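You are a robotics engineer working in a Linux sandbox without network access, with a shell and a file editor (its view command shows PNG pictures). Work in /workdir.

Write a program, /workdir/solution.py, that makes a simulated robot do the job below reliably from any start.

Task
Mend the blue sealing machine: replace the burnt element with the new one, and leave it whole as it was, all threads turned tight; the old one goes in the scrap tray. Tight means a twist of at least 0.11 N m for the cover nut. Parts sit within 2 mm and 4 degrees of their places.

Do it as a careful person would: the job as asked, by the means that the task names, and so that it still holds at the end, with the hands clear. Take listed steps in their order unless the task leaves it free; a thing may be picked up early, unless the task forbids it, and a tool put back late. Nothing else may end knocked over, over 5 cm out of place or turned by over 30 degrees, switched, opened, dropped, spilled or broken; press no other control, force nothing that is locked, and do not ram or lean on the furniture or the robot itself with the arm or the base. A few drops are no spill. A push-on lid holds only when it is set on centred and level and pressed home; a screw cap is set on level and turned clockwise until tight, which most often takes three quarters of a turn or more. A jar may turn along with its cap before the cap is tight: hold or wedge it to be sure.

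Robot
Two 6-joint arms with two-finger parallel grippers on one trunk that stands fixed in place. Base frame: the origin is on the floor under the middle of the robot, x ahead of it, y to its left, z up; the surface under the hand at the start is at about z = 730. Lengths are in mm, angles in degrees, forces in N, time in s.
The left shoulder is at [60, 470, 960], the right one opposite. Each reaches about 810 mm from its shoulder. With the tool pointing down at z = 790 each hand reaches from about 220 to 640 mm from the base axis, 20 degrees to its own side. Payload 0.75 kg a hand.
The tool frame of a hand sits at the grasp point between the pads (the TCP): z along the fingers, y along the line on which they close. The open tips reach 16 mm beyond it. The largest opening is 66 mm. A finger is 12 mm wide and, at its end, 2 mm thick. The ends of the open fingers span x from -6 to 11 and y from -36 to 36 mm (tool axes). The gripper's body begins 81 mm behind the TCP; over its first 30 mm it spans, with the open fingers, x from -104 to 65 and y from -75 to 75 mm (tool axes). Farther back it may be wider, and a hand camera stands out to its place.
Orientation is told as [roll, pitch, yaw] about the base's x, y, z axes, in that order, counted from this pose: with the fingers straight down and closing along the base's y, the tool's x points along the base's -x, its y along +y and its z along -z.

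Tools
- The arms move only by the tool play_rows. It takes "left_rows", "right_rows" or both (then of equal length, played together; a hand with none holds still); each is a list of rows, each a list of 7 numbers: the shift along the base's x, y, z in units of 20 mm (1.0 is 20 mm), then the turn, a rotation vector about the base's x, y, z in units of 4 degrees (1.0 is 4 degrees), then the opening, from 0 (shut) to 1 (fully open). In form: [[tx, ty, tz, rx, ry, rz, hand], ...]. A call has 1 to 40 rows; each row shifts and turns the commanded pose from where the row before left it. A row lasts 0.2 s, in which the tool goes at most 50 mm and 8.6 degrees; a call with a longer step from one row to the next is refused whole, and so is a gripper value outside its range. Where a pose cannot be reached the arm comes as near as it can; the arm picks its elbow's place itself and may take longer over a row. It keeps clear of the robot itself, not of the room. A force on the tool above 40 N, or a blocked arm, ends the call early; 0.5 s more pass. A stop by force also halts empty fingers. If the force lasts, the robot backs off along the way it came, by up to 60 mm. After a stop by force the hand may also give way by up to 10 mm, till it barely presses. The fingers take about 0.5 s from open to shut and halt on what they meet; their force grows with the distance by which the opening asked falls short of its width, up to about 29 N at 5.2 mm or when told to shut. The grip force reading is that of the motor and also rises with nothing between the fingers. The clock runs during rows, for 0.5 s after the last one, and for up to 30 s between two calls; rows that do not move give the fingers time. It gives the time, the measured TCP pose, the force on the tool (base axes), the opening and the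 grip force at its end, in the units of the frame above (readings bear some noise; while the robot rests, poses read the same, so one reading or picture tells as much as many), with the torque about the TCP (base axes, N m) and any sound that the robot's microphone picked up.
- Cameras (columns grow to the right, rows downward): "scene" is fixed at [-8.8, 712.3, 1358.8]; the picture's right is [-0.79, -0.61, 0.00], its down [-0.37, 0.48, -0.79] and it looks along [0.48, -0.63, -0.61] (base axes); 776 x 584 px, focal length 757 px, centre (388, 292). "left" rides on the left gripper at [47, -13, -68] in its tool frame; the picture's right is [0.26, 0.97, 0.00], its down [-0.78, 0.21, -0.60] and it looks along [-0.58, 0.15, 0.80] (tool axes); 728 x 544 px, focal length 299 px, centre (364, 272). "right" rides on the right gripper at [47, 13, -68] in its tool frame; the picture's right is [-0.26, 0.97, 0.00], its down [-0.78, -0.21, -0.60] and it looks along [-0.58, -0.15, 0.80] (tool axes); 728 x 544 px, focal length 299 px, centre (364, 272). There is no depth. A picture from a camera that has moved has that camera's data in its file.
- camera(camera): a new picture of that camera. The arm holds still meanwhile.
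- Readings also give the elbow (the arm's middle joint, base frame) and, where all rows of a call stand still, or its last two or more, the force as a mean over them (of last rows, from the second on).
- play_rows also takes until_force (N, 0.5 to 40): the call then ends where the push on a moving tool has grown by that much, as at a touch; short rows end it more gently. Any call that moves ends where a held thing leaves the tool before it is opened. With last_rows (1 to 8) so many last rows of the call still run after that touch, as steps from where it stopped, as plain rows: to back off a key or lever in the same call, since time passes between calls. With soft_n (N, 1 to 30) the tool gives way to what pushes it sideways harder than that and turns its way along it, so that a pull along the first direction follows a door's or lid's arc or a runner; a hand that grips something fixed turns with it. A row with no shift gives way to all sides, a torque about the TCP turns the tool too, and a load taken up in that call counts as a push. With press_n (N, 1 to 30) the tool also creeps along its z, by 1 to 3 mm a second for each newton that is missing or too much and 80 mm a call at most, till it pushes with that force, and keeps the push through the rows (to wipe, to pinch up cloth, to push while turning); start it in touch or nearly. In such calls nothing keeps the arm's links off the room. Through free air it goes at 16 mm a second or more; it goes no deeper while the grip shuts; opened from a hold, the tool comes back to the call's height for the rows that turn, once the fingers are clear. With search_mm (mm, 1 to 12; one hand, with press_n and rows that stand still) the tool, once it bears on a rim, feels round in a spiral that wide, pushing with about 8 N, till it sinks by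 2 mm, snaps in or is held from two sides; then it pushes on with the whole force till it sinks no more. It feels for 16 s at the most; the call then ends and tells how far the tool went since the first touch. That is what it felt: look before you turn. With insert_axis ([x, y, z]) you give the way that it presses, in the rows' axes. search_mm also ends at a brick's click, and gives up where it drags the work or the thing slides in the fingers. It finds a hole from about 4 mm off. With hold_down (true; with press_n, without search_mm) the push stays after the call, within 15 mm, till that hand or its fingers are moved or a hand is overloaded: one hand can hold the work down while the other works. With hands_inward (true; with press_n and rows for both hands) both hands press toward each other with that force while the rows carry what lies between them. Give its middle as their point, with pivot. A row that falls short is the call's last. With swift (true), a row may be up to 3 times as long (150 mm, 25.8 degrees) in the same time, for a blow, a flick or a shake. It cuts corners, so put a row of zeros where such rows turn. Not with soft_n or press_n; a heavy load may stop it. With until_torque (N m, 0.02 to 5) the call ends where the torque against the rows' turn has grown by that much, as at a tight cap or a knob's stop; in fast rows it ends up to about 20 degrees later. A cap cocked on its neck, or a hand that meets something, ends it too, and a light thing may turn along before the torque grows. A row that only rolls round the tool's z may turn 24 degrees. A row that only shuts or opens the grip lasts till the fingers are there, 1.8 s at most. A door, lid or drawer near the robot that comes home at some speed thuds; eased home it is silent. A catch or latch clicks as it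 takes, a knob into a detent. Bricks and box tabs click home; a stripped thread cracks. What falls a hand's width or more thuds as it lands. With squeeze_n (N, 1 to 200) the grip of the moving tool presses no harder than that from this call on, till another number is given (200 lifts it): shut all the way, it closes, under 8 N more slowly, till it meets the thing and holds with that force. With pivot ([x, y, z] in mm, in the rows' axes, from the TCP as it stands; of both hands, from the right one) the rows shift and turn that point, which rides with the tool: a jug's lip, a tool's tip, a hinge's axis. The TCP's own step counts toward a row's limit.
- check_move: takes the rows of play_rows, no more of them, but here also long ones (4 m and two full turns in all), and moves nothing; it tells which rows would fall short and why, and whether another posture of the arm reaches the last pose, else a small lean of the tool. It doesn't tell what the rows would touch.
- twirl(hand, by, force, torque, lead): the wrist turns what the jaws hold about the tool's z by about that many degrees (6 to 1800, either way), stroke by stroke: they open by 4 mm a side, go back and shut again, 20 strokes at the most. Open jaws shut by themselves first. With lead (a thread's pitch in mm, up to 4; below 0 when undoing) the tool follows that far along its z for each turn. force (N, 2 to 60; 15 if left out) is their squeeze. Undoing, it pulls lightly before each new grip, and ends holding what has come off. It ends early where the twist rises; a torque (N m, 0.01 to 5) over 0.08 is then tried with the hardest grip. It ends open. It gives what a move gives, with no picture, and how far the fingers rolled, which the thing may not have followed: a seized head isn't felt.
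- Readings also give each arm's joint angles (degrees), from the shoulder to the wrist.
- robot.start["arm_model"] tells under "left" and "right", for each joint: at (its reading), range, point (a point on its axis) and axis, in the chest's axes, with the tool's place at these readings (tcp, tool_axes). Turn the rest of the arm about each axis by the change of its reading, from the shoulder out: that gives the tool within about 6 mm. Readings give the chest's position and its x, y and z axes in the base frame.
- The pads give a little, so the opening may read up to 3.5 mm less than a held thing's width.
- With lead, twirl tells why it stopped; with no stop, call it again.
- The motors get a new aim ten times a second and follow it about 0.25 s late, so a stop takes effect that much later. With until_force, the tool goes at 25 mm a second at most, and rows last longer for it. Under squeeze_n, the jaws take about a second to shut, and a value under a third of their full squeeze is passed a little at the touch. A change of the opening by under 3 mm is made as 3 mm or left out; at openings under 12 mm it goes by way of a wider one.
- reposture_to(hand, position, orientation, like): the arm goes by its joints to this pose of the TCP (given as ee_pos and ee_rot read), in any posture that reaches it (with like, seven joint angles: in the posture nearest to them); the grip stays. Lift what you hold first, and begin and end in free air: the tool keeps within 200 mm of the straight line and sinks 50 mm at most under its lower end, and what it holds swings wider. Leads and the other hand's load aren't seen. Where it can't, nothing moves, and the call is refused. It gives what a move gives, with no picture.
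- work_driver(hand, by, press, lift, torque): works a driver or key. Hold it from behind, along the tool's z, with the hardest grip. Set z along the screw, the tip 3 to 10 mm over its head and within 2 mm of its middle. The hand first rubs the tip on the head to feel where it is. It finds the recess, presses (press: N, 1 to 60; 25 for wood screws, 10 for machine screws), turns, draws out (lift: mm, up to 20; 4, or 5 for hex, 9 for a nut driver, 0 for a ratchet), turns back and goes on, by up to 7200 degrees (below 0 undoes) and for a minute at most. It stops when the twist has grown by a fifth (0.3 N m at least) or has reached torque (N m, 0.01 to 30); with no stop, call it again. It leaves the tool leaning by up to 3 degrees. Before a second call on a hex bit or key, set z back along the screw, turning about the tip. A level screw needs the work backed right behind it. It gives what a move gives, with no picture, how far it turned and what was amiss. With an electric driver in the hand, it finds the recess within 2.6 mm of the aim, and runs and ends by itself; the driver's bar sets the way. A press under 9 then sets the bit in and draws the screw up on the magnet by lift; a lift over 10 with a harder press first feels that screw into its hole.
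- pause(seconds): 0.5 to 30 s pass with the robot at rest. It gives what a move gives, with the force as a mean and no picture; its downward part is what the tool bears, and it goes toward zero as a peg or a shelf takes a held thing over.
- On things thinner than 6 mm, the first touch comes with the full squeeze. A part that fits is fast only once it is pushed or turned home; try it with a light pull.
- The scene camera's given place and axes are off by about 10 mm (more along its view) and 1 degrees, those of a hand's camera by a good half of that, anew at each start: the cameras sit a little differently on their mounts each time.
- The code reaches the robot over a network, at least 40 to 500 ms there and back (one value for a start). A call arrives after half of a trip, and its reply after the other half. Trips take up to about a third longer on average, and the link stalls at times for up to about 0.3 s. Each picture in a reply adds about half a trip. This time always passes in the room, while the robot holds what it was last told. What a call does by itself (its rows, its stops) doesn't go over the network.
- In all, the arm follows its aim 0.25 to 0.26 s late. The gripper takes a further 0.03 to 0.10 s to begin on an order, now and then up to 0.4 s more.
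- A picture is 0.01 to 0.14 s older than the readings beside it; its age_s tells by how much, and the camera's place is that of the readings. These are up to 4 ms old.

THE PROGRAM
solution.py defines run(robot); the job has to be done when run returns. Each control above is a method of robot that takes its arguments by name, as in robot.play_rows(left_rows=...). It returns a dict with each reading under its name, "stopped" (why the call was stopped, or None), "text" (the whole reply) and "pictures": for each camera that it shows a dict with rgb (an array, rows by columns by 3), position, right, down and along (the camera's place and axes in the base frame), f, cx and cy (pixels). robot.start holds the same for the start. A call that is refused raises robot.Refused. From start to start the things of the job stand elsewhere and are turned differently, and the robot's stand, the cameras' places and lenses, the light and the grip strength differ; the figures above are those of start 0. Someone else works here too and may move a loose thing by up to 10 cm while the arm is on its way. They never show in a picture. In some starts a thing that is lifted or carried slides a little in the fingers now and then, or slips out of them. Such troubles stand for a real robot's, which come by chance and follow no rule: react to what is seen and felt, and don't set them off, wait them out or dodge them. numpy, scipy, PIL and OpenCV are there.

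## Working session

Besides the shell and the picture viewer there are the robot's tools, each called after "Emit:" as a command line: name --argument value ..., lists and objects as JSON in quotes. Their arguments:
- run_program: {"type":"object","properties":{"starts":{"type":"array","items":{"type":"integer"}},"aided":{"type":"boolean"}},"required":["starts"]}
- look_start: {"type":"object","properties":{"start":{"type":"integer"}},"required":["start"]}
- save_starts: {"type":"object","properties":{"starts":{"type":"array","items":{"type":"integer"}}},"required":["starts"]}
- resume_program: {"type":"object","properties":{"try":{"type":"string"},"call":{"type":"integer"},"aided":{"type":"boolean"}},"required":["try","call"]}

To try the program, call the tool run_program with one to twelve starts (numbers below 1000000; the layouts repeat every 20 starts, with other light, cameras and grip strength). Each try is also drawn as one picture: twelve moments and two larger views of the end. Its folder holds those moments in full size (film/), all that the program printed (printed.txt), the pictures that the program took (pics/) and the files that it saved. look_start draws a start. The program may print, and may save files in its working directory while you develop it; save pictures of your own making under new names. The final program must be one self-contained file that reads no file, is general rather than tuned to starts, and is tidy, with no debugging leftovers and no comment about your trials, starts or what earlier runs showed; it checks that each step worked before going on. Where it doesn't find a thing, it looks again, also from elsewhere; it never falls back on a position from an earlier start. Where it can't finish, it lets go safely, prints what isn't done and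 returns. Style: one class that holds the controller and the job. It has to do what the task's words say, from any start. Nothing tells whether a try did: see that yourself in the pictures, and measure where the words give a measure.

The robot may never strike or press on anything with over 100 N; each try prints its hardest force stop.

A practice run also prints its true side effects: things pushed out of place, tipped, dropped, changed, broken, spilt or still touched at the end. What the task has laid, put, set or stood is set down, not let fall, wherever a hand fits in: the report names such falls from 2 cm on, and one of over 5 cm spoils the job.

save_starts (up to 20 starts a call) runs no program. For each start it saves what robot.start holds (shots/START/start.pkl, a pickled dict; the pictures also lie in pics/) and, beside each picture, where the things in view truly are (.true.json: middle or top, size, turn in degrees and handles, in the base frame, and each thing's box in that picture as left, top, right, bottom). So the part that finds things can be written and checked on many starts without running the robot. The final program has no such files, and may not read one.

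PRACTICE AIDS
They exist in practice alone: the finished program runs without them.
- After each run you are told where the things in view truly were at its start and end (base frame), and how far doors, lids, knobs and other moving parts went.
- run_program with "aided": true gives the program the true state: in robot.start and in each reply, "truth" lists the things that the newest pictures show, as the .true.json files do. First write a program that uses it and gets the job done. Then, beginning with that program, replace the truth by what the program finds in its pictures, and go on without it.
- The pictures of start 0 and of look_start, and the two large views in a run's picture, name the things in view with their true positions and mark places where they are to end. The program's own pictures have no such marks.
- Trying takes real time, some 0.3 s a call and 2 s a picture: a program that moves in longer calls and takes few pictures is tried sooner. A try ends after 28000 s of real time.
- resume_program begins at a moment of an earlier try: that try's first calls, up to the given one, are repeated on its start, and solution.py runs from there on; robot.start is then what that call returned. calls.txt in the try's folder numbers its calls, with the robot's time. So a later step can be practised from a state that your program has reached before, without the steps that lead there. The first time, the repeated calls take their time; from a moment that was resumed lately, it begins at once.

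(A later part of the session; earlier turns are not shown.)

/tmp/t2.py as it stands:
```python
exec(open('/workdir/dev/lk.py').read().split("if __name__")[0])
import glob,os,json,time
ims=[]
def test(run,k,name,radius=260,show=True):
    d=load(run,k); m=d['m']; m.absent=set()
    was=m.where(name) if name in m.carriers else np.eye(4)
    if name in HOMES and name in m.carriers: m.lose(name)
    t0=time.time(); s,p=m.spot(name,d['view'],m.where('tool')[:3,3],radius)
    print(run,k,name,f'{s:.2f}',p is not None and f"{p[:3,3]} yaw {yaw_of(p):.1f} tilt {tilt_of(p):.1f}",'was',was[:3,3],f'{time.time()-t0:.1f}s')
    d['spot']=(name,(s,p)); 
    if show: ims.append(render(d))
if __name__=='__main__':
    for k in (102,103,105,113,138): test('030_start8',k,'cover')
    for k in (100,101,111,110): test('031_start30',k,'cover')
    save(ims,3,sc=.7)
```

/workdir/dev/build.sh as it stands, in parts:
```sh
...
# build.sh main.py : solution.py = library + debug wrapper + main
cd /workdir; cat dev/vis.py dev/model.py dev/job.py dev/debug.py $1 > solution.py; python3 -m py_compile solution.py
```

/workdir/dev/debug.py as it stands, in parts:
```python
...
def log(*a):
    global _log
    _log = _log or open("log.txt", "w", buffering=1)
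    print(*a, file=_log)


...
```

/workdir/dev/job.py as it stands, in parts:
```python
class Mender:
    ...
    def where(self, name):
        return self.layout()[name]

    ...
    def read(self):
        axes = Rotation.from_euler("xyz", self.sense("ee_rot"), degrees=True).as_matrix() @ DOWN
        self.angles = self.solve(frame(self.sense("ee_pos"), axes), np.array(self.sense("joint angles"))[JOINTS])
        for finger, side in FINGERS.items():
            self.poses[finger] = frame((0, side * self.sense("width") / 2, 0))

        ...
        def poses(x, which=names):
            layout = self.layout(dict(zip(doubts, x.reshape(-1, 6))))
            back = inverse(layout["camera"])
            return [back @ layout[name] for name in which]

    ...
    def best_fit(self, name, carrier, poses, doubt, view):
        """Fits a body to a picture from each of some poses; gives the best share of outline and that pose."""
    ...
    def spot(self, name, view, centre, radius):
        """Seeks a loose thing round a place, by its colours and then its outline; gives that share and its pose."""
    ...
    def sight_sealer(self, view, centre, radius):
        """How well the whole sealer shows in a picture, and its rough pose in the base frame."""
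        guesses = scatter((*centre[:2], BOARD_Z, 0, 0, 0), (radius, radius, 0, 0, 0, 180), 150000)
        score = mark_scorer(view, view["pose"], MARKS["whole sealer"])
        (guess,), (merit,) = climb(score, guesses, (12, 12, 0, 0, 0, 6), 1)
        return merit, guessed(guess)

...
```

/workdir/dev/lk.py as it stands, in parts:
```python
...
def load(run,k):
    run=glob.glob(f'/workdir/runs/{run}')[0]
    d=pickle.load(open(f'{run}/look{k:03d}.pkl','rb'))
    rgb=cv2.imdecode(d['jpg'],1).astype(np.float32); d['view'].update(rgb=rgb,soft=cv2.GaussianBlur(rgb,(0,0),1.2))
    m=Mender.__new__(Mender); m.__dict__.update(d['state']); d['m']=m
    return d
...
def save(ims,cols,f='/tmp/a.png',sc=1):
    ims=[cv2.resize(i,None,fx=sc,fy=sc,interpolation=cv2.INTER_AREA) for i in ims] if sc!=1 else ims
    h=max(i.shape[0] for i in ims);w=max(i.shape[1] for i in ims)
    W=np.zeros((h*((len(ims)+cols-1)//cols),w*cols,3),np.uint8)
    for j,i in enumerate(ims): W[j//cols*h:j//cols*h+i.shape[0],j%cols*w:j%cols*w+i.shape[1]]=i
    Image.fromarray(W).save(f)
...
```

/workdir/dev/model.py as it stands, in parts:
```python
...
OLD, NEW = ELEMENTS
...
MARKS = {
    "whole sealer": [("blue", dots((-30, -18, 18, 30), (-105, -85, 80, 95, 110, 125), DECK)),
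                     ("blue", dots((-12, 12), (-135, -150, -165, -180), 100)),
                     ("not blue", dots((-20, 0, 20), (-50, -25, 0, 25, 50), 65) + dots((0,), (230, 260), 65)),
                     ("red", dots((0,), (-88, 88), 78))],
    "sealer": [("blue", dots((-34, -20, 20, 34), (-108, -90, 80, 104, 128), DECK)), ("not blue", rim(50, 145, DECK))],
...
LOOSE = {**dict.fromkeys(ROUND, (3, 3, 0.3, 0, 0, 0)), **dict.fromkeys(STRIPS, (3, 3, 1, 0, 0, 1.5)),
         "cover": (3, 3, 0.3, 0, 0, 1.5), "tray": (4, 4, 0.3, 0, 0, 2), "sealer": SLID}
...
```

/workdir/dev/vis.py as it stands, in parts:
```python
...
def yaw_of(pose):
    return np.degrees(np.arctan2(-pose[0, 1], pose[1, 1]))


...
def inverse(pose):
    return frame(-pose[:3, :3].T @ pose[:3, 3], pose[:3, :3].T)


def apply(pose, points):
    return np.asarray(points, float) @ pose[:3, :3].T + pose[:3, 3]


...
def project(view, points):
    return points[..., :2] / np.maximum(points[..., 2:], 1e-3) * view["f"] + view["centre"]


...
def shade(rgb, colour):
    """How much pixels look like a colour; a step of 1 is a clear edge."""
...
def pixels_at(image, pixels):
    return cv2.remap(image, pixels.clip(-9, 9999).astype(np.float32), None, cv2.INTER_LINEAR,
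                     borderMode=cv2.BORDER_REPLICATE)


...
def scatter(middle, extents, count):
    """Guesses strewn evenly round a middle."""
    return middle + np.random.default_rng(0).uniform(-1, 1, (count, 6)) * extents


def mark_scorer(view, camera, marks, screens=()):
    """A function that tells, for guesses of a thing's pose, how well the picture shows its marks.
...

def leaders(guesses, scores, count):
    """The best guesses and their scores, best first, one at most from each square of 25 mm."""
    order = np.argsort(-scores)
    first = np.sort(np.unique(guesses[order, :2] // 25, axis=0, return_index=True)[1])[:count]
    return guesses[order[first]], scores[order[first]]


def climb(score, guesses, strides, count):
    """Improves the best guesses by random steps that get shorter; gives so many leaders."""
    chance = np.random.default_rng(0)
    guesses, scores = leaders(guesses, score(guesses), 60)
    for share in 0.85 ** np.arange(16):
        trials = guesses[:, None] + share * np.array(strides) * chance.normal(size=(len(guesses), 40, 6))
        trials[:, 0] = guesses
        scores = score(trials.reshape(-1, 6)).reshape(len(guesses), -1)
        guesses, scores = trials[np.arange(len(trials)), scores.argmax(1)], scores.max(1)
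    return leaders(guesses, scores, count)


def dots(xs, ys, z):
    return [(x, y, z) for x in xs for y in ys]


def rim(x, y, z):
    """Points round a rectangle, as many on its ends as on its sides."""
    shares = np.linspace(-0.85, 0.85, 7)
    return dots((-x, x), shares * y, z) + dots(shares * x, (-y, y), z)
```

View /tmp/a.png

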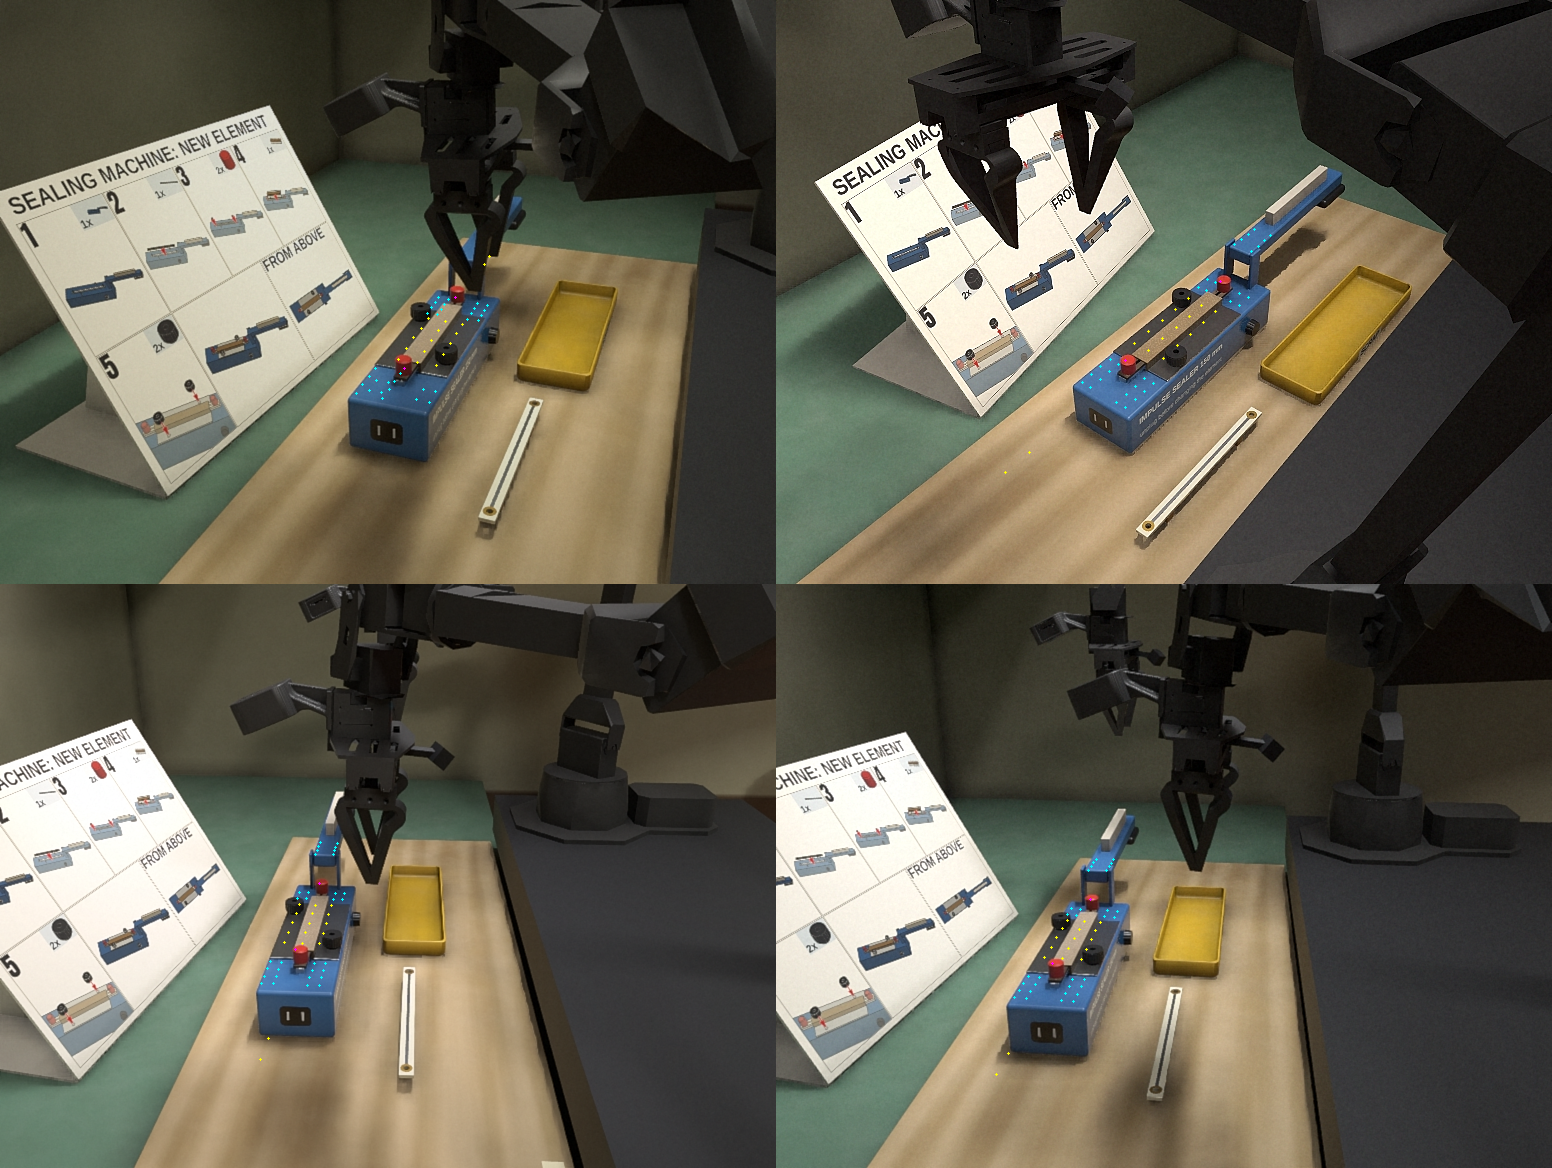

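```bash
cd /workdir; cat > /tmp/t5.py <<'EOF'
exec(open('/workdir/dev/lk.py').read().split("if __name__")[0])
import json,time,os
ims=[]
for r in sorted(glob.glob('/workdir/runs/0*')):
    if not os.path.exists(r+'/look001.pkl'): continue
    try: d=load(os.path.basename(r),1)
    except Exception as e: print(r,e); continue
    m=d['m']; v=d['view']
    if 'joints' not in d.get('doubts',{}): continue
    b=m.poses['board']
    merit,p=m.sight_sealer(v,b[:3,3]+(20,-30,0),150)
    sc=mark_scorer(v,v['pose'],MARKS['whole sealer'])
    g=scatter((*b[:2,3],740,0,0,180),(100,100,0,0,0,40),30000)
    (gg,),(mm,)=climb(sc,g,(12,12,0,0,0,6),1)
    print(os.path.basename(r),f"{merit:.2f} {p[:2,3].round()} yaw {yaw_of(p):.0f}",'was',b[:2,3].round(),round(yaw_of(b)),'flip',round(mm,2),gg[[0,1,5]].round())
    im=v['rgb'].clip(0,255).astype(np.uint8).copy()
    for c,pts in MARKS['whole sealer']:
        for q in project(v,apply(inverse(v['pose'])@p,pts)): cv2.circle(im,tuple(np.rint(q).astype(int).clip(-9999,9999).tolist()),2,{'blue':(0,255,255),'not blue':(255,255,0),'red':(255,0,255)}.get(c,(0,255,0)),-1)
    ims.append(im)
save(ims[-6:],3,sc=.7)
EOF
python3 /tmp/t5.py
```

```text
/workdir/runs/004_start0 'jpg'
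/workdir/runs/005_start0 'jpg'
/workdir/runs/007_start0 'jpg'
/workdir/runs/008_start0 'jpg'
/workdir/runs/009_start0 'jpg'
/workdir/runs/009_start12 'jpg'
/workdir/runs/009_start16 'jpg'
/workdir/runs/009_start3 'jpg'
/workdir/runs/009_start7 'jpg'
/workdir/runs/009_start8 'jpg'
/workdir/runs/010_start0 'jpg'
013_start12 0.89 [372. 184.] yaw -0 was [372. 184.] 0 flip 0.64 [332. 164. 208.]
013_start7 0.98 [ 443. -161.] yaw 2 was [ 444. -160.] 0 flip 0.68 [ 392. -171.  211.]
015_start7 0.98 [ 444. -160.] yaw 1 was [ 444. -160.] 0 flip 0.68 [ 391. -173.  211.]
030_start1 0.94 [378. 243.] yaw 2 was [372. 244.] 3 flip 0.65 [316. 226. 217.]
030_start8 0.98 [ 431. -163.] yaw 1 was [ 432. -160.] 0 flip 0.81 [ 429. -159.  179.]
031_start22 0.85 [369. 183.] yaw 1 was [368. 184.] 0 flip 0.62 [335. 171. 202.]
031_start24 0.94 [385. 158.] yaw 5 was [388. 148.] 3 flip 0.64 [310. 101. 241.]
031_start27 0.91 [ 438. -154.] yaw 3 was [ 440. -156.] 3 flip 0.65 [ 364. -195.  238.]
031_start30 0.98 [ 428. -162.] yaw -1 was [ 428. -168.] 0 flip 0.73 [ 400. -167.  195.]
031_start33 1.00 [393. 203.] yaw -2 was [392. 204.] -3 flip 0.66 [324. 179. 221.]
031_start35 0.91 [386. 196.] yaw -2 was [380. 192.] 0 flip 0.64 [344. 180. 208.]
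```

View /tmp/a.png

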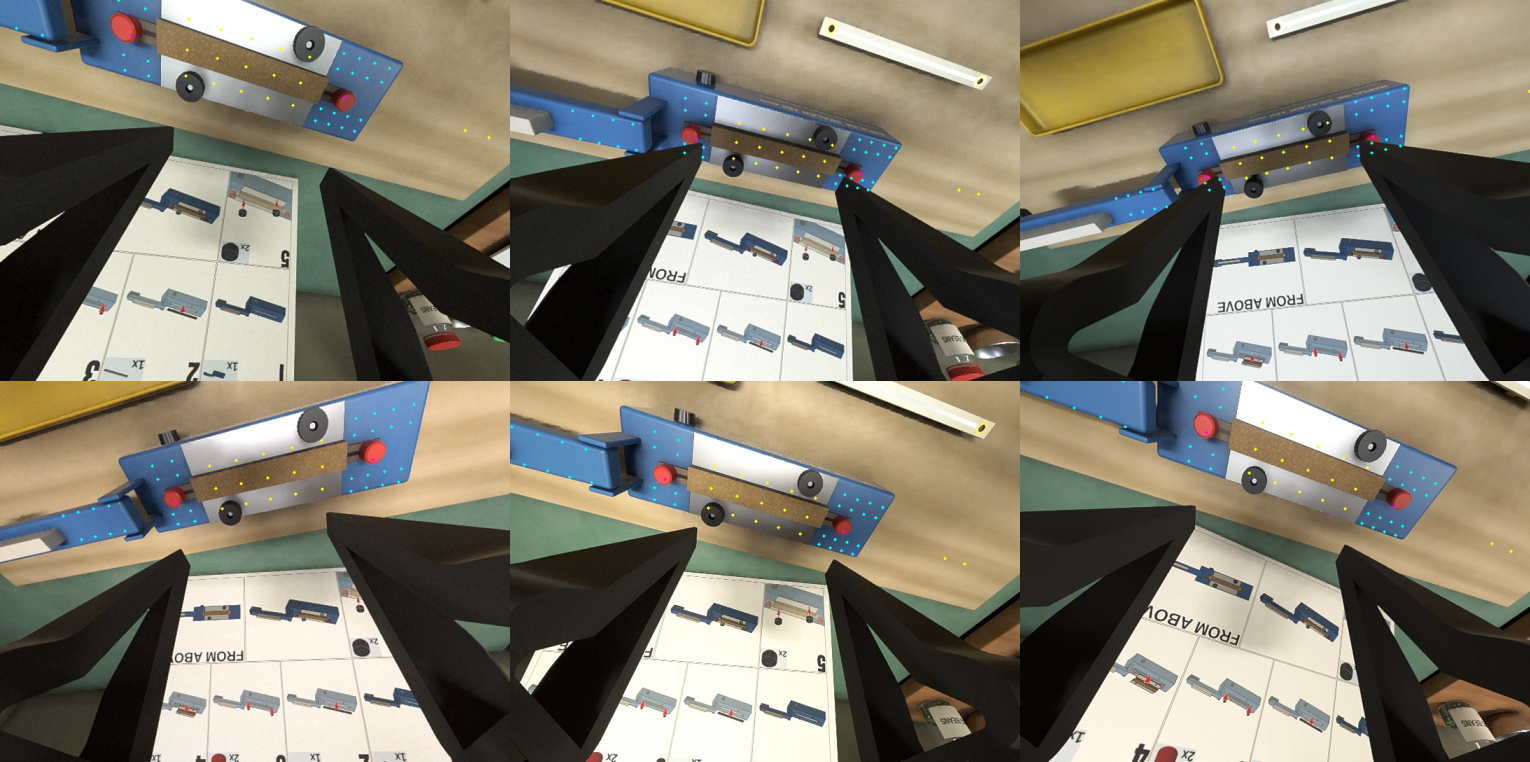

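```bash
cd /workdir; python3 - <<'EOF'
s=open('dev/vis.py').read()
a=s.index('def leaders'); b=s.index('def climb')
s=s[:a]+'''def leaders(guesses, scores, count):
    """So many of the best guesses that differ in place or face opposite ways, and their scores."""
    chosen, left = [], np.argsort(-scores)[:20000]
    while len(left) and len(chosen) < count:
        chosen.append(left[0])
        apart = guesses[left] - guesses[left[0]]
        left = left[(np.hypot(apart[:, 0], apart[:, 1]) > 18) | (np.cos(np.radians(apart[:, 5])) < -0.5)]
    return guesses[chosen], scores[chosen]


'''+s[b:]
open('dev/vis.py','w').write(s)
EOF
python3 /tmp/t4.py scene; python3 /tmp/t5.py | grep -v jpg; grep -E "^look|^==|^spot" runs/031_start22/log.txt | cut -c1-150 | head -120
```

```text
0 scene 1.00 [381. 186.] yaw 0 0.7s
1 scene 1.00 [366. 265.] yaw -2 0.7s
2 scene 0.98 [396. 173.] yaw -0 0.7s
3 scene 0.96 [351. 174.] yaw -3 0.7s
4 scene 0.99 [405. 143.] yaw 1 0.7s
5 scene 0.97 [346. 217.] yaw 2 0.7s
6 scene 0.97 [408. 163.] yaw -0 0.7s
7 scene 0.91 [ 415. -157.] yaw -180 0.7s
8 scene 0.99 [ 435. -207.] yaw -1 0.7s
9 scene 0.99 [388. 173.] yaw 0 0.7s
10 scene 0.99 [ 445. -172.] yaw 1 0.7s
11 scene 0.97 [376. 161.] yaw -1 0.7s
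12 scene 1.00 [385. 197.] yaw 0 0.6s
13 scene 0.91 [403. 219.] yaw -2 0.6s
14 scene 1.00 [385. 206.] yaw 1 0.6s
15 scene 1.00 [396. 175.] yaw -1 0.6s
16 scene 0.97 [380. 197.] yaw 0 0.6s
17 scene 0.98 [387. 144.] yaw -1 0.6s
18 scene 0.97 [ 426. -162.] yaw 6 0.6s
19 scene 0.99 [ 415. -110.] yaw 4 0.6s
013_start12 0.89 [372. 184.] yaw -0 was [372. 184.] 0 flip 0.64 [332. 165. 208.]
013_start7 0.98 [ 443. -161.] yaw 2 was [ 444. -160.] 0 flip 0.68 [ 392. -173.  211.]
015_start7 0.98 [ 444. -160.] yaw 1 was [ 444. -160.] 0 flip 0.68 [ 391. -174.  211.]
030_start1 0.94 [377. 243.] yaw 2 was [372. 244.] 3 flip 0.65 [316. 226. 217.]
030_start8 0.98 [ 431. -163.] yaw 1 was [ 432. -160.] 0 flip 0.81 [ 429. -159.  179.]
031_start22 0.85 [372. 180.] yaw -1 was [368. 184.] 0 flip 0.64 [326. 357. 208.]
031_start24 0.94 [385. 158.] yaw 5 was [388. 148.] 3 flip 0.64 [310. 101. 242.]
031_start27 0.91 [ 438. -155.] yaw 3 was [ 440. -156.] 3 flip 0.65 [ 364. -195.  238.]
031_start30 0.98 [ 428. -162.] yaw -1 was [ 428. -168.] 0 flip 0.73 [ 400. -166.  194.]
031_start33 1.00 [394. 206.] yaw -2 was [392. 204.] -3 flip 0.66 [332. 191. 213.]
031_start35 0.91 [385. 197.] yaw -2 was [380. 192.] 0 flip 0.64 [344. 180. 208.]
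look 1 [4] joints:0.00[ 0.4   0.09  0.05 -3.74 -0.75  0.74] camera:0.85[-0.8  -0.2   0.15 -0.07  0.12 -0.69] board:0.00[17.18 13.32  0.53 -0.04  0.05 
look 2 [6] joints:0.00[-0.11 -0.03  0.38 -0.07 -0.23  2.14] camera:0.79[-0.04 -0.01 -0.   -0.    0.02 -0.  ] board:0.00[ 0.55  0.81 -1.57  0.02 -0.06 
look 3 [8] joints:0.00[ 0.55 -0.01 -0.   -0.34 -0.09  0.61] camera:0.82[ 0.48  0.37 -0.18  0.22 -0.25 -0.01] board:0.00[-1.63 -2.32 -0.1  -0.02 -0.02 
look 4 [11] joints:0.00[-0.12 -0.02  0.02  0.    0.08  0.16] camera:0.58[ 0.09  0.06 -0.02  0.04 -0.04 -0.  ] board:0.00[ 0.1   0.77  0.45 -0.02  0.04
look 5 [13] joints:0.00[-0.07  0.06 -0.15 -0.03  0.07  0.28] camera:0.94[ 0.02  0.01 -0.03  0.   -0.    0.  ] board:0.00[ 0.67 -0.03  0.34 -0.   -0.01
look 6 [15] joints:0.00[ 0.01  0.13 -0.13  0.02  0.   -0.09] camera:0.87[-0.   -0.01  0.01 -0.01 -0.    0.  ] board:0.00[ 0.49 -0.41 -0.46 -0.   -0.  
look 7 [17] joints:0.00[ 0.03  0.07 -0.06 -0.05  0.01  0.05] camera:0.71[ 0.01  0.01 -0.02 -0.   -0.   -0.  ] board:0.00[ 0.03 -0.04 -0.18  0.02  0.01
look 8 [19] joints:0.00[ 0.02 -0.   -0.04 -0.04 -0.01  0.01] camera:0.77[-0.   -0.01 -0.   -0.   -0.    0.  ] board:0.00[ 0.1  -0.26  0.19 -0.01 -0.01
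== checkpoint calibrate 19 57.9
spot 9 [21] tray 0.46 (array([-42.47,  27.43,   0.  ]), np.float64(-26.0))
spot 10 [23] tray 0.43 (array([ -1.32, 377.73,   0.  ]), np.float64(2.0))
spot 11 [25] tray 1.00 (array([-123.05, -175.13,    0.  ]), np.float64(-0.0))
spot 12 [27] tray 0.95 (array([-120.05, -172.13,    0.  ]), np.float64(-0.0))
look 13 [27] board:0.00[-1.56  0.23 -0.25] sealer:0.49[1.49 0.99 0.4 ] tray:0.96[ 0.84  0.41 -0.22  0.11] len=314
== checkpoint locate_tray 27 79.2
spot 14 [29] new element 0.94 (array([-113.87,  110.79,   14.  ]), np.float64(2.0))
spot 15 [31] new element 0.96 (array([-115.87,  108.79,   14.  ]), np.float64(-0.0))
look 16 [31] board:0.00[ 0.27  0.08 -0.06] sealer:0.90[ 0.83 -0.12 -0.03] new element:0.93[ 1.37  0.95  0.45 -0.1 ] len=371
== checkpoint locate_newelement 31 88.7
look 17 [33] board:0.00[ 0.44 -0.01 -0.21] sealer:0.84[0.74 0.54 0.12] len=172
look 18 [35] board:0.00[-0.08 -0.02 -0.1 ] sealer:0.96[-0.85 -0.33 -0.12] len=450
look 19 [38] board:0.00[ 0.66 -0.   -0.02] sealer:0.72[-0.61 -0.53 -0.36] nut 1:0.73[0.86] len=176
look 20 [58] board:0.00[ 0.55 -0.04 -0.07] sealer:0.58[-0.25 -0.33  0.01] nut 1:0.59[1.14] len=164
look 21 [66] board:0.00[ 0.31  0.06 -0.13] sealer:0.56[0.17 0.47 0.09] nut 1:0.57[0.87] len=162
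look 22 [76] board:0.00[ 0.68 -0.02 -0.11] sealer:0.58[-0.52 -0.33 -0.04] nut 1:0.67[0.8] len=164
look 23 [85] board:0.00[ 0.33  0.09 -0.15] sealer:0.56[ 0.57  0.33 -0.03] nut 1:0.68[0.87] len=161
look 24 [95] board:0.00[ 0.34  0.11 -0.17] sealer:0.56[0.32 0.21 0.17] nut 1:0.66[0.94] len=162
look 25 [103] board:0.00[ 0.27  0.06 -0.12] sealer:0.56[-0.23 -0.28 -0.09] nut 1:0.66[0.93] len=161
look 26 [112] board:0.00[ 0.41 -0.03 -0.09] sealer:0.57[-0.32  0.23 -0.15] nut 1:0.73[0.61] len=162
look 27 [115] board:0.00[ 0.01  0.1  -0.13] sealer:0.97[1.14 0.15 0.42] len=447
look 28 [117] board:0.00[ 0.31 -0.09 -0.02] sealer:0.85[-0.4  -0.23 -0.04] len=193
look 29 [119] board:0.00[ 0.86 -0.16 -0.05] sealer:0.83[-0.65 -0.05 -0.33] len=181
look 30 [121] board:0.00[ 0.26 -0.01 -0.15] sealer:0.77[0.14 0.22 0.06] len=165
look 31 [125] board:0.00[ 0.7   0.05 -0.02] sealer:0.19[ 0.56 -0.22  0.54] nut 1:0.53[-0.02  0.02 -0.47] len=97
look 32 [131] board:0.00[0.23 0.33 0.03] sealer:0.45[-0.72 -0.06  0.36] nut 1:0.91[-0.04 -0.57 -0.03] len=144
== checkpoint park_nut1 131 290.9
look 33 [134] board:0.00[ 0.04 -0.02 -0.13] sealer:0.89[1.22 0.06 0.41] len=133
look 34 [136] board:0.00[ 0.12 -0.   -0.18] sealer:0.97[-0.18  0.01 -0.04] len=375
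look 35 [139] board:0.00[ 0.22  0.   -0.04] sealer:0.95[-0.58  0.2   0.01] nut 2:0.92[-0.] len=332
look 36 [164] board:0.00[-0.04 -0.03 -0.25] sealer:0.88[ 0.12 -0.14  0.01] nut 2:0.96[1.08] len=304
look 37 [174] board:0.00[-0.02  0.01 -0.26] sealer:0.91[-0.02 -0.02 -0.  ] nut 2:0.92[0.93] len=306
look 38 [184] board:0.00[ 0.04 -0.03 -0.24] sealer:0.89[-0.19 -0.05  0.16] nut 2:0.94[0.89] len=306
look 39 [195] board:0.00[-0.25 -0.06 -0.2 ] sealer:0.91[-0.16  0.08 -0.17] nut 2:0.90[0.92] len=309
look 40 [206] board:0.00[-0.31 -0.19 -0.32] sealer:0.91[ 0.66 -0.59  0.02] nut 2:0.88[0.89] len=306
look 41 [220] board:0.00[ 0.03 -0.   -0.2 ] sealer:0.91[-0.52  0.71 -0.07] nut 2:0.90[0.91] len=312
look 42 [230] board:0.00[ 0.1  -0.09 -0.12] sealer:0.90[ 0.01  0.28 -0.03] nut 2:1.00[0.5] len=311
look 43 [233] board:0.00[ 0.09 -0.13  0.  ] sealer:0.98[ 0.27 -0.09  0.03] len=388
look 44 [235] board:0.00[ 0.1  -0.13 -0.11] sealer:0.97[ 0.12 -0.23 -0.02] len=357
look 45 [239] board:0.00[ 0.18 -0.16 -0.07] sealer:0.95[-0.48 -0.05  0.01] len=340
look 46 [243] board:0.00[ 0.03 -0.11 -0.12] sealer:0.91[-0.03  0.46 -0.03] len=310
look 47 [247] board:0.00[0.44 0.04 0.1 ] sealer:0.38[ 0.34 -0.45 -0.2 ] nut 2:0.56[-0.26 -0.09  0.13] len=106
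look 48 [253] board:0.00[ 1.09 -0.28  0.13] sealer:0.63[-0.58 -0.71  0.08] nut 2:0.86[ 1.01 -2.16 -0.09] len=149
== checkpoint park_nut2 253 529.2
look 49 [256] board:0.00[-0.23 -0.18  0.17] sealer:0.67[ 0.45 -1.6  -0.  ] len=102
look 50 [258] board:0.00[ 0.12  0.02 -0.12] sealer:0.98[0.18 1.42 0.09] len=339
look 51 [260] board:0.00[-0.29 -0.    0.  ] sealer:0.95[-0.19 -0.78 -0.05] len=223
look 52 [262] board:0.00[-0.27 -0.   -0.06] sealer:0.93[-0.1  -0.12  0.  ] len=230
look 53 [264] board:0.00[-0.32  0.03 -0.14] sealer:0.90[ 0.12 -0.4  -0.01] len=235
look 54 [268] board:0.00[-0.12 -0.01 -0.  ] sealer:0.05[-0.41 -0.    0.06] cover:0.89[-0.03  0.79  0.45 -0.01 -0.65 -0.05] len=219
look 55 [274] board:0.00[-0.44  0.05 -0.19] sealer:0.25[-0.72  0.66  0.08] cover:0.94[1.98 0.71 0.03 0.23] len=355
== checkpoint park_cover 274 574.6
look 56 [277] board:0.00[ 0.61 -0.08 -0.17] sealer:0.87[0.76 1.08 0.15] len=129
look 57 [279] board:0.00[-0.13  0.02  0.05] sealer:0.94[-0.87  0.38 -0.07] len=374
look 58 [281] board:0.00[ 0.24 -0.14 -0.14] sealer:0.91[ 0.21 -0.16 -0.06] len=177
look 59 [283] board:0.00[-0.38  0.16 -0.3 ] sealer:0.88[-0.38  0.47 -0.22] len=138
look 60 [285] board:0.00[-0.17  0.13 -0.27] sealer:0.84[0.06 0.07 0.01] len=149
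look 61 [289] board:0.00[-0. -0. -0.] sealer:0.00[0. 0. 0.] cap 1:0.71[-0.8  -0.01  0.78] len=31
look 62 [295] board:0.00[ 0.89 -0.03  0.1 ] sealer:0.08[ 0.05 -0.14  0.  ] cap 1:1.00[ 0.4  -0.52  0.06] len=55
== checkpoint park_cap1 295 618.5
look 63 [298] board:0.00[ 0.5   0.01 -0.04] sealer:0.77[ 0.43 -0.27  0.36] len=108
look 64 [300] board:0.00[-0.13  0.    0.06] sealer:0.93[-0.55 -0.14 -0.03] len=332
look 65 [302] board:0.00[-0.25  0.06 -0.12] sealer:0.99[ 0.39  0.2  -0.14] len=161
look 66 [306] board:0.00[-0.27  0.13 -0.06] sealer:0.98[-0.48  0.24  0.08] len=158
look 67 [309] board:0.00[ 0.15  0.09 -0.05] sealer:0.94[ 0.33 -0.41 -0.09] len=154
look 68 [313] board:0.00[0. 0. 0.] sealer:0.00[0. 0. 0.] cap 2:0.62[-0.16 -0.08  0.24] len=31
look 69 [319] board:0.00[ 0.73 -0.19  0.19] sealer:0.49[ 0.18 -0.25  0.21] cap 2:0.97[-1.3  -1.16  0.07] len=101
== checkpoint park_cap2 319 665.8
look 70 [322] board:0.00[-1.11  0.27 -0.32] sealer:0.28[1.84 1.22 0.3 ] tray:0.96[ 0.36  0.4  -0.19 -0.04] len=293
look 71 [324] board:0.00[-0.04  0.03  0.22] sealer:0.94[-0.11  0.12  0.18] len=344
look 72 [326] board:0.00[ 0.17 -0.13  0.19] sealer:0.93[-0.13 -0.11 -0.12] len=165
look 73 [328] board:0.00[ 0.17 -0.09  0.27] sealer:0.93[-0.06  0.07 -0.02] len=164
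look 74 [332] board:0.00[ 0.04 -0.12  0.34] sealer:0.94[-0.3  -0.03 -0.01] len=160
look 75 [336] board:0.00[-1.29  0.25 -0.27] sealer:0.13[ 1.67  1.48 -0.23] tray:0.94[-0.18 -0.04 -0.14  0.03] len=219
look 76 [338] board:0.00[-0.    0.02 -0.  ] sealer:0.03[-0. -0.  0.] old element:0.57[ 0.01 -0.51  0.19  0.07  0.    0.24] len=126
look 77 [347] board:0.00[-1.07  0.26 -0.23] sealer:0.53[2.25 1.06 0.33] tray:0.96[ 0.11  0.04 -0.16 -0.04] len=309
look 78 [349] board:0.00[ 0.4   0.   -0.05] sealer:0.43[0.65 0.04 0.33] old element:0.96[ 1.56 -0.71  0.28  0.03] len=312
== checkpoint scrap_oldelement 349 736.9
look 79 [351] board:0.00[ 0.32  0.04 -0.05] sealer:0.96[ 1.47 -0.17  0.15] new element:0.95[-0.03  0.05 -0.07 -0.01] len=394
look 80 [353] board:0.00[ 0.34 -0.25 -0.13] sealer:0.01[-0.08 -0.35  0.05] new element:0.99[-0.91  0.12  0.24  0.03] len=263
look 81 [357] board:0.00[ 0.37 -0.69 -0.15] sealer:0.00[-0.12 -0.3   0.01] new element:0.93[ 0.15 -0.02  0.26 -0.04] len=259
look 82 [359] board:0.00[ 0.13 -0.63 -0.15] sealer:0.00[0. 0. 0.] new element:0.92[ 0.04 -0.15  0.09 -0.03] len=256
look 83 [363] board:0.00[-0.15  0.04  0.11] sealer:0.97[0.33 0.55 0.07] new element:0.91[ 0.43  0.16  0.83  0.5  -0.05  0.41] len=284
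look 84 [373] board:0.00[-0.12 -0.03 -0.04] sealer:0.95[ 0.6  -0.31  0.05] new element:0.60[ 0.42 -0.23  0.33  0.08 -0.01] len=603
== checkpoint fit_newelement 373 790.5
look 85 [375] board:0.00[ 0.32 -0.07  0.14] sealer:0.84[-0.36 -0.25  0.  ] cap 1:1.00[ 0.8  -0.05  0.01] len=314
look 86 [377] board:0.00[ 0.89 -0.06  0.16] sealer:0.33[-0.59 -0.    0.09] cap 1:1.00[-0.77  0.08  0.09] len=128
look 87 [379] board:0.00[ 0.47 -0.06  0.17] sealer:0.35[-0.36 -0.12  0.17] cap 1:0.99[-0.16 -0.24  0.08] len=128
look 88 [381] board:0.00[0.63 0.06 0.08] sealer:0.02[-0.21  0.59 -0.02] cap 1:0.97[0.12 0.27 0.04] len=48
look 89 [385] board:0.00[ 0.05 -0.01 -0.18] sealer:0.95[ 0.01  0.39 -0.12] cap 1:0.56[ 0.17 -0.02 -0.34] len=307
look 90 [396] board:0.00[-0.05 -0.01  0.  ] sealer:0.69[-0.25  0.05  0.11] cap 1:0.87[-0.04 -0.19  0.24] len=541
== checkpoint fit_cap1 396 831.3
look 91 [398] board:0.00[-0.29 -0.06  0.01] sealer:0.89[ 0.55 -0.61  0.02] cap 2:1.00[0.62 0.41 0.03] len=135
look 92 [400] board:0.00[0.51 0.06 0.13] sealer:0.26[-0.62 -0.89  0.13] cap 2:0.98[-0.76 -0.11  0.06] len=73
look 93 [402] board:0.00[0.2  0.27 0.1 ] sealer:0.29[-0.61 -0.64  0.18] cap 2:0.95[ 0.06 -0.23  0.04] len=77
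look 94 [404] board:0.00[ 0.57 -0.16  0.08] sealer:0.39[ 0.1  -0.99  0.04] cap 2:0.91[-0.23  0.    0.03] len=94
look 95 [408] board:0.00[-0.06  0.15  0.14] sealer:0.98[-0.17 -0.44 -0.06] cap 2:0.89[-0.13 -0.2   0.89] len=232
look 96 [421] board:0.00[-0.53  0.15  0.02] sealer:0.79[0.18 0.29 0.13] cap 2:0.78[-0.23 -0.1   0.98] len=558
== checkpoint fit_cap2 421 882.0
look 97 [423] board:0.00[-0.29  0.02  0.29] sealer:0.98[ 0.24 -0.11 -0.14] len=417
look 98 [425] board:0.00[-0.77  0.01 -0.2 ] sealer:0.56[ 0.03 -0.08  0.06] cover:0.99[ 0.62  1.14  0.07 -0.07] len=330
look 99 [427] board:0.00[-0.24  0.01 -0.46] sealer:0.40[-0.57 -0.78  0.13] cover:0.93[-0.52 -1.33  0.16 -0.06] len=381
look 100 [431] board:0.00[-0.08  0.01 -0.64] sealer:0.16[-0.9   0.08  0.12] cover:0.92[-0.2   0.36  0.01  0.07] len=337
look 101 [433] board:0.00[ 0.16  0.02 -0.74] sealer:0.03[-0.45 -0.17  0.15] cover:0.88[ 0.25 -0.44  0.01  0.03] len=319
look 102 [437] board:0.00[-0.16 -0.24 -0.14] sealer:0.21[ 0.47  0.51 -0.48] cover:0.81[-0.22  0.49 -0.45  0.01  0.13 -0.28] len=248
look 103 [449] board:0.00[-0.02 -0.04 -0.05] sealer:0.68[-0.01 -0.01  0.01] cover:1.00[ 0.44  0.02 -0.12  0.1   0.13  0.34] len=457
== checkpoint fit_cover 449 947.0
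look 104 [451] board:0.00[ 0.52 -0.11 -0.02] sealer:0.74[-0.31 -0.38 -0.04] nut 1:0.91[0.96 0.1  0.02] len=243
look 105 [453] board:0.00[0.34 0.21 0.08] sealer:0.71[-0.16  0.25  0.18] nut 1:0.89[-0.44  0.1  -0.02] len=180
look 106 [456] board:0.00[ 0.43 -0.   -0.04] sealer:0.42[-0.47 -0.25  0.08] nut 1:0.86[-0.41 -0.23 -0.02] len=154
look 107 [458] board:0.00[0.49 0.05 0.  ] sealer:0.08[ 0.   -0.17  0.15] nut 1:0.84[-0.03 -0.18  0.03] len=86
```

```bash
cd /workdir; cat > /tmp/t6.py <<'EOF'
exec(open('/tmp/t2.py').read().split("if __name__=='__main__':\n    for k")[0])
R=sys.argv[1]
def find(run,pat):
    import re
    return [int(l.split()[1]) for l in open(f'/workdir/runs/{run}/log.txt') if re.search(pat,l) and l.startswith(('look','spot'))]
for k in find(R,'^spot.*tray')[:4]: test(R,k,'tray')
for k in find(R,'^spot.*new el')[:2]+[9]: test(R,k,NEW)
for k in find(R,'old element:')[-1:]: test(R,k,OLD)
for k in find(R,'cap 1:')[2:3]: test(R,k,'cap 1')
for k in find(R,'cap 2:')[2:3]: test(R,k,'cap 2')
ks=[int(l.split()[1]) for l in open(f'/workdir/runs/{R}/log.txt').read().split('checkpoint fit_cover')[-1].split('\n') if l.startswith('look')]
test(R,ks[0],'nut 1')
test(R,17,'sealer')
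save(ims,4,sc=.55)
EOF
python3 /tmp/t6.py 031_start22
```

```text
031_start22 9 tray 1.00 [-119.33 -167.02    0.  ] yaw 0.2 tilt 0.0 was [0. 0. 0.] 0.8s
031_start22 10 tray 0.00 False was [0. 0. 0.] 0.6s
031_start22 11 tray 0.70 [-120.3  -170.16    0.  ] yaw 0.2 tilt 0.0 was [0. 0. 0.] 0.9s
031_start22 12 tray 0.70 [-119.34 -170.14    0.  ] yaw 0.1 tilt 0.0 was [0. 0. 0.] 1.0s
031_start22 14 new element 0.60 [-114.2   108.92   13.05] yaw 0.2 tilt 3.0 was [0. 0. 0.] 2.5s
031_start22 15 new element 0.77 [-112.9   106.16    7.7 ] yaw -0.0 tilt 0.0 was [0. 0. 0.] 2.4s
031_start22 9 new element 0.59 [-114.15  109.52   12.21] yaw 0.2 tilt 0.0 was [0. 0. 0.] 2.5s
031_start22 78 old element 0.39 [ -81.13 -214.99    0.  ] yaw 0.5 tilt 0.0 was [-119.04 -171.37    3.45] 2.3s
031_start22 85 cap 1 1.00 [-77.04  16.55   0.  ] yaw 0.0 tilt 0.0 was [-77.72  16.64   0.06] 0.5s
031_start22 91 cap 2 1.00 [-79.18 144.43   0.  ] yaw -0.0 tilt 0.0 was [-79.44 144.14   0.07] 0.5s
031_start22 104 nut 1 0.91 [-74.2   59.52   0.  ] yaw -0.0 tilt 0.0 was [-75.04  59.43  -0.03] 0.6s
031_start22 17 sealer 0.85 [0.73 0.51 0.  ] yaw 0.1 tilt 0.0 was [ 0. -0. -0.] 1.2s
```

View /tmp/a.png

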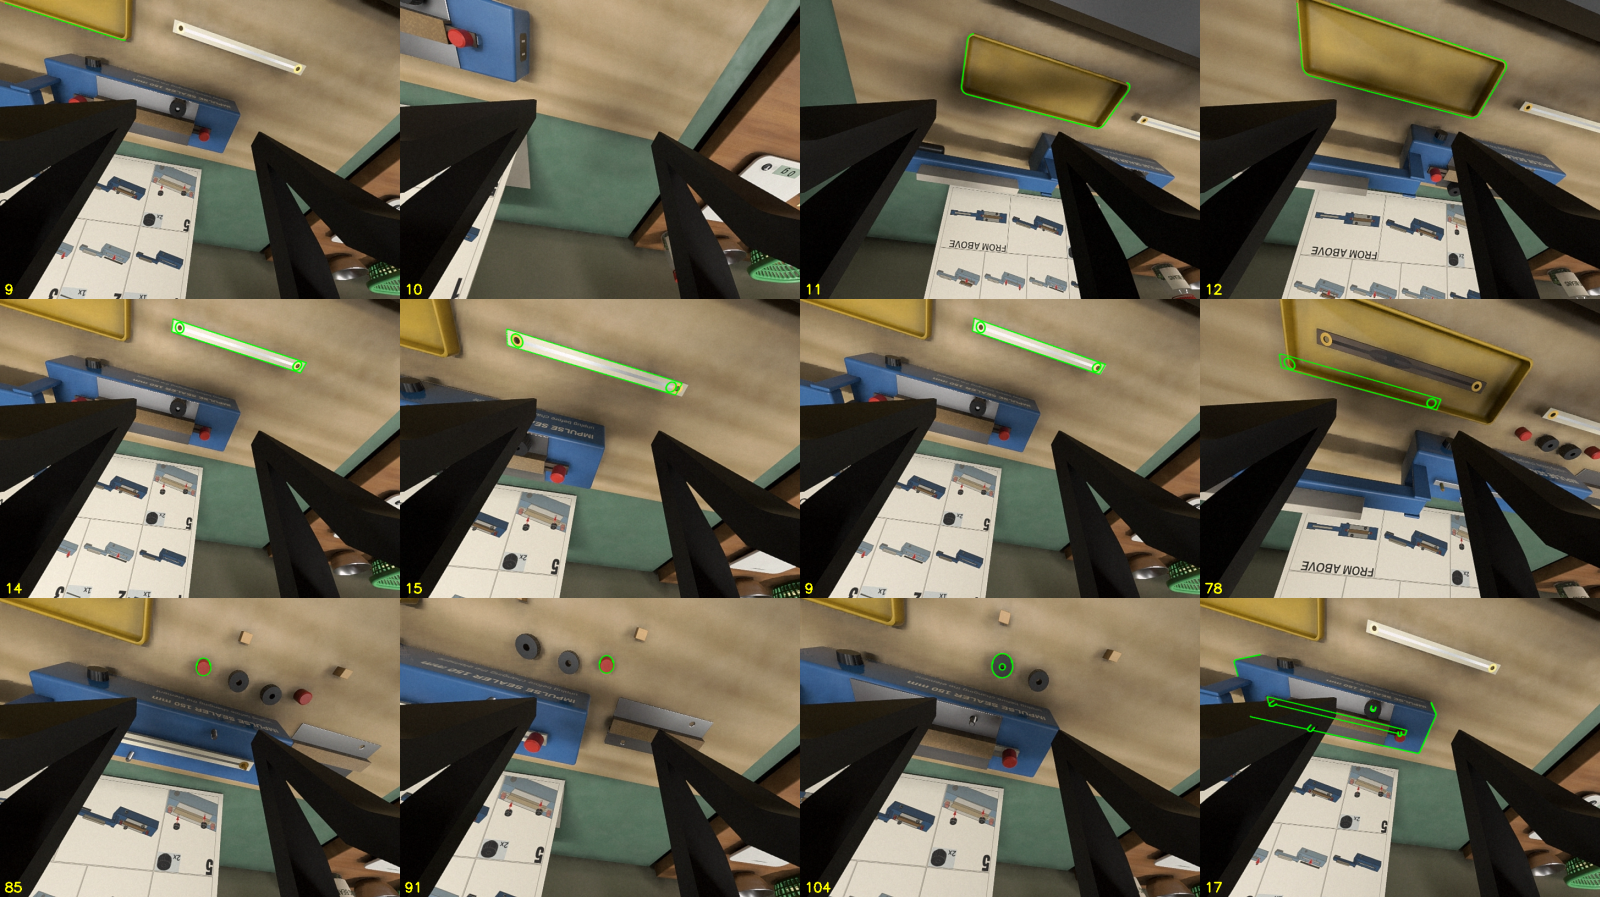

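```bash
cd /workdir; cat > /tmp/t7.py <<'EOF'
exec(open('/tmp/t2.py').read().split("if __name__=='__main__':\n    for k")[0])
def find(run,pat):
    import re
    return [int(l.split()[1]) for l in open(f'/workdir/runs/{run}/log.txt') if re.search(pat,l) and l.startswith(('look','spot'))]
for R in '030_start1 030_start8 031_start22 031_start24 031_start27 031_start30 031_start33 031_start35'.split():
    ks=find(R,'old element:')
    if ks:
        d=load(R,ks[-1]); m=d['m']; v=d['view']
        P=inverse(m.where('camera'))@m.where(OLD)
        for lab,pts in (('mid',dots((-3,3),range(-75,76,15),4)),('rim',rim(13,105,4)),('eye',dots((-4,4),(-88,88),4))):
            c=pixels_at(v['soft'],project(v,apply(P,pts))[None])[0]
            print(R,lab,np.median(c,0),{k:round(float(shade(c,k).mean()),2) for k in ('wood','yellow','grey','brown','dark')})
    for k in find(R,'^spot.*new el')[:2]:
        d=load(R,k); m=d['m']; v=d['view']; m.absent=set()
        out=[]
        p=d['spot'][1][1]
        for z in (0,7,14):
            eye=m.where('camera')[:3,3]
            q=p.copy(); q[:3,3]=eye+(p[:3,3]-eye)*(z-eye[2])/(p[2,3]-eye[2])
            s,r=m.best_fit(NEW,'board',[q],LOOSE['new'],v)
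            out.append(f'{s:.2f} {r[:3,3]}')
        print('   ',k,out)
EOF
python3 /tmp/t7.py
```

```text
030_start1 mid [80.76 70.61 63.3 ] {'wood': 0.74, 'yellow': 0.0, 'grey': 0.57, 'brown': 0.39, 'dark': -8.29}
030_start1 rim [160.01 133.17  73.39] {'wood': 0.37, 'yellow': 0.63, 'grey': 0.0, 'brown': 1.0, 'dark': -9.29}
030_start1 eye [168.35 137.61  70.68] {'wood': 0.21, 'yellow': 0.79, 'grey': 0.0, 'brown': 1.0, 'dark': -9.51}
    14 ['0.51 [-114.6   108.3     2.29]', '0.49 [-114.93  113.58    9.05]', '0.58 [-115.2   110.16   14.91]']
    15 ['0.67 [-113.85  105.42    3.85]', '0.71 [-114.3   107.01    7.62]', '0.80 [-114.79  108.68   11.68]']
030_start8 mid [85.63 73.17 54.63] {'wood': 0.86, 'yellow': 0.06, 'grey': 0.23, 'brown': 0.73, 'dark': -8.26}
030_start8 rim [164.07 137.28  67.49] {'wood': 0.17, 'yellow': 0.83, 'grey': 0.0, 'brown': 1.0, 'dark': -9.5}
030_start8 eye [147.15 125.38  69.76] {'wood': 0.26, 'yellow': 0.74, 'grey': 0.0, 'brown': 1.0, 'dark': -9.14}
    12 ['0.57 [-113.41  115.95    0.79]', '0.60 [-113.87  112.71    7.3 ]', '0.63 [-114.25  110.23   12.56]']
    13 ['0.68 [-111.78  114.71    0.82]', '0.50 [-112.99  109.29    6.47]', '0.70 [-114.67  109.8    13.17]']
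031_start22 mid [63.5  56.28 52.1 ] {'wood': 0.69, 'yellow': 0.0, 'grey': 0.61, 'brown': 0.36, 'dark': -7.98}
031_start22 rim [140.31 116.47  66.1 ] {'wood': 0.44, 'yellow': 0.56, 'grey': 0.0, 'brown': 1.0, 'dark': -9.05}
031_start22 eye [135.85 110.84  58.95] {'wood': 0.29, 'yellow': 0.71, 'grey': 0.0, 'brown': 1.0, 'dark': -8.95}
    14 ['0.46 [-113.81  107.97    1.99]', '0.49 [-114.01  111.91    7.51]', '0.59 [-114.29  110.04   14.95]']
    15 ['0.65 [-112.09  103.42    2.97]', '0.74 [-112.87  105.61    7.54]', '0.76 [-113.58  107.55   11.72]']
031_start24 mid [74.13 65.16 58.46] {'wood': 0.76, 'yellow': 0.0, 'grey': 0.55, 'brown': 0.4, 'dark': -8.21}
031_start24 rim [151.54 126.05  66.48] {'wood': 0.41, 'yellow': 0.59, 'grey': 0.0, 'brown': 1.0, 'dark': -9.17}
031_start24 eye [174.96 143.93  78.32] {'wood': 0.22, 'yellow': 0.78, 'grey': 0.0, 'brown': 1.0, 'dark': -9.5}
    14 ['0.53 [-113.15  109.56    1.74]', '0.47 [-113.51  114.51    7.76]', '0.57 [-113.87  110.96   13.71]']
    15 ['0.73 [-111.91  105.57    2.46]', '0.72 [-112.71  107.37    6.56]', '0.75 [-113.52  109.08   10.84]']
    12 ['0.58 [-114.99  115.77    1.69]', '0.54 [-115.36  108.98    8.  ]', '0.66 [-115.65  110.01   12.88]']
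    13 ['0.75 [-112.86  114.31    1.08]', '0.74 [-113.89  112.32    5.85]', '0.87 [-115.35  109.23   12.97]']
031_start30 mid [101.06  86.31  73.11] {'wood': 0.86, 'yellow': 0.0, 'grey': 0.39, 'brown': 0.52, 'dark': -8.63}
031_start30 rim [189.24 155.04  80.36] {'wood': 0.25, 'yellow': 0.75, 'grey': 0.0, 'brown': 1.0, 'dark': -9.8}
031_start30 eye [182.76 161.38  89.85] {'wood': 0.4, 'yellow': 0.6, 'grey': 0.02, 'brown': 0.94, 'dark': -9.66}
    12 ['0.52 [-114.32  115.88    2.03]', '0.53 [-114.63  109.2     8.16]', '0.59 [-114.88  110.28   13.  ]']
    13 ['0.85 [-112.62  115.13    1.7 ]', '0.66 [-113.33  105.64    5.3 ]', '0.95 [-114.92  110.17   13.33]']
    15 ['0.52 [-114.13  108.42    1.41]', '0.50 [-114.57  113.34    7.65]', '0.59 [-114.95  109.96   13.33]']
    16 ['0.60 [-111.66  104.01    1.25]', '0.63 [-112.56  105.74    5.21]', '0.71 [-113.73  108.19   10.76]']
031_start35 mid [64.95 58.16 53.05] {'wood': 0.62, 'yellow': 0.0, 'grey': 0.65, 'brown': 0.33, 'dark': -7.99}
031_start35 rim [130.78 109.06  61.38] {'wood': 0.4, 'yellow': 0.6, 'grey': 0.0, 'brown': 1.0, 'dark': -8.98}
031_start35 eye [133.71 110.28  58.46] {'wood': 0.19, 'yellow': 0.81, 'grey': 0.0, 'brown': 1.0, 'dark': -8.85}
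    14 ['0.42 [-114.38  105.01    1.54]', '0.49 [-114.61  111.68    7.74]', '0.55 [-114.8   109.1    13.08]']
    15 ['0.66 [-111.85  103.44    2.69]', '0.71 [-112.68  105.6     7.42]', '0.75 [-113.49  107.71   12.08]']
```

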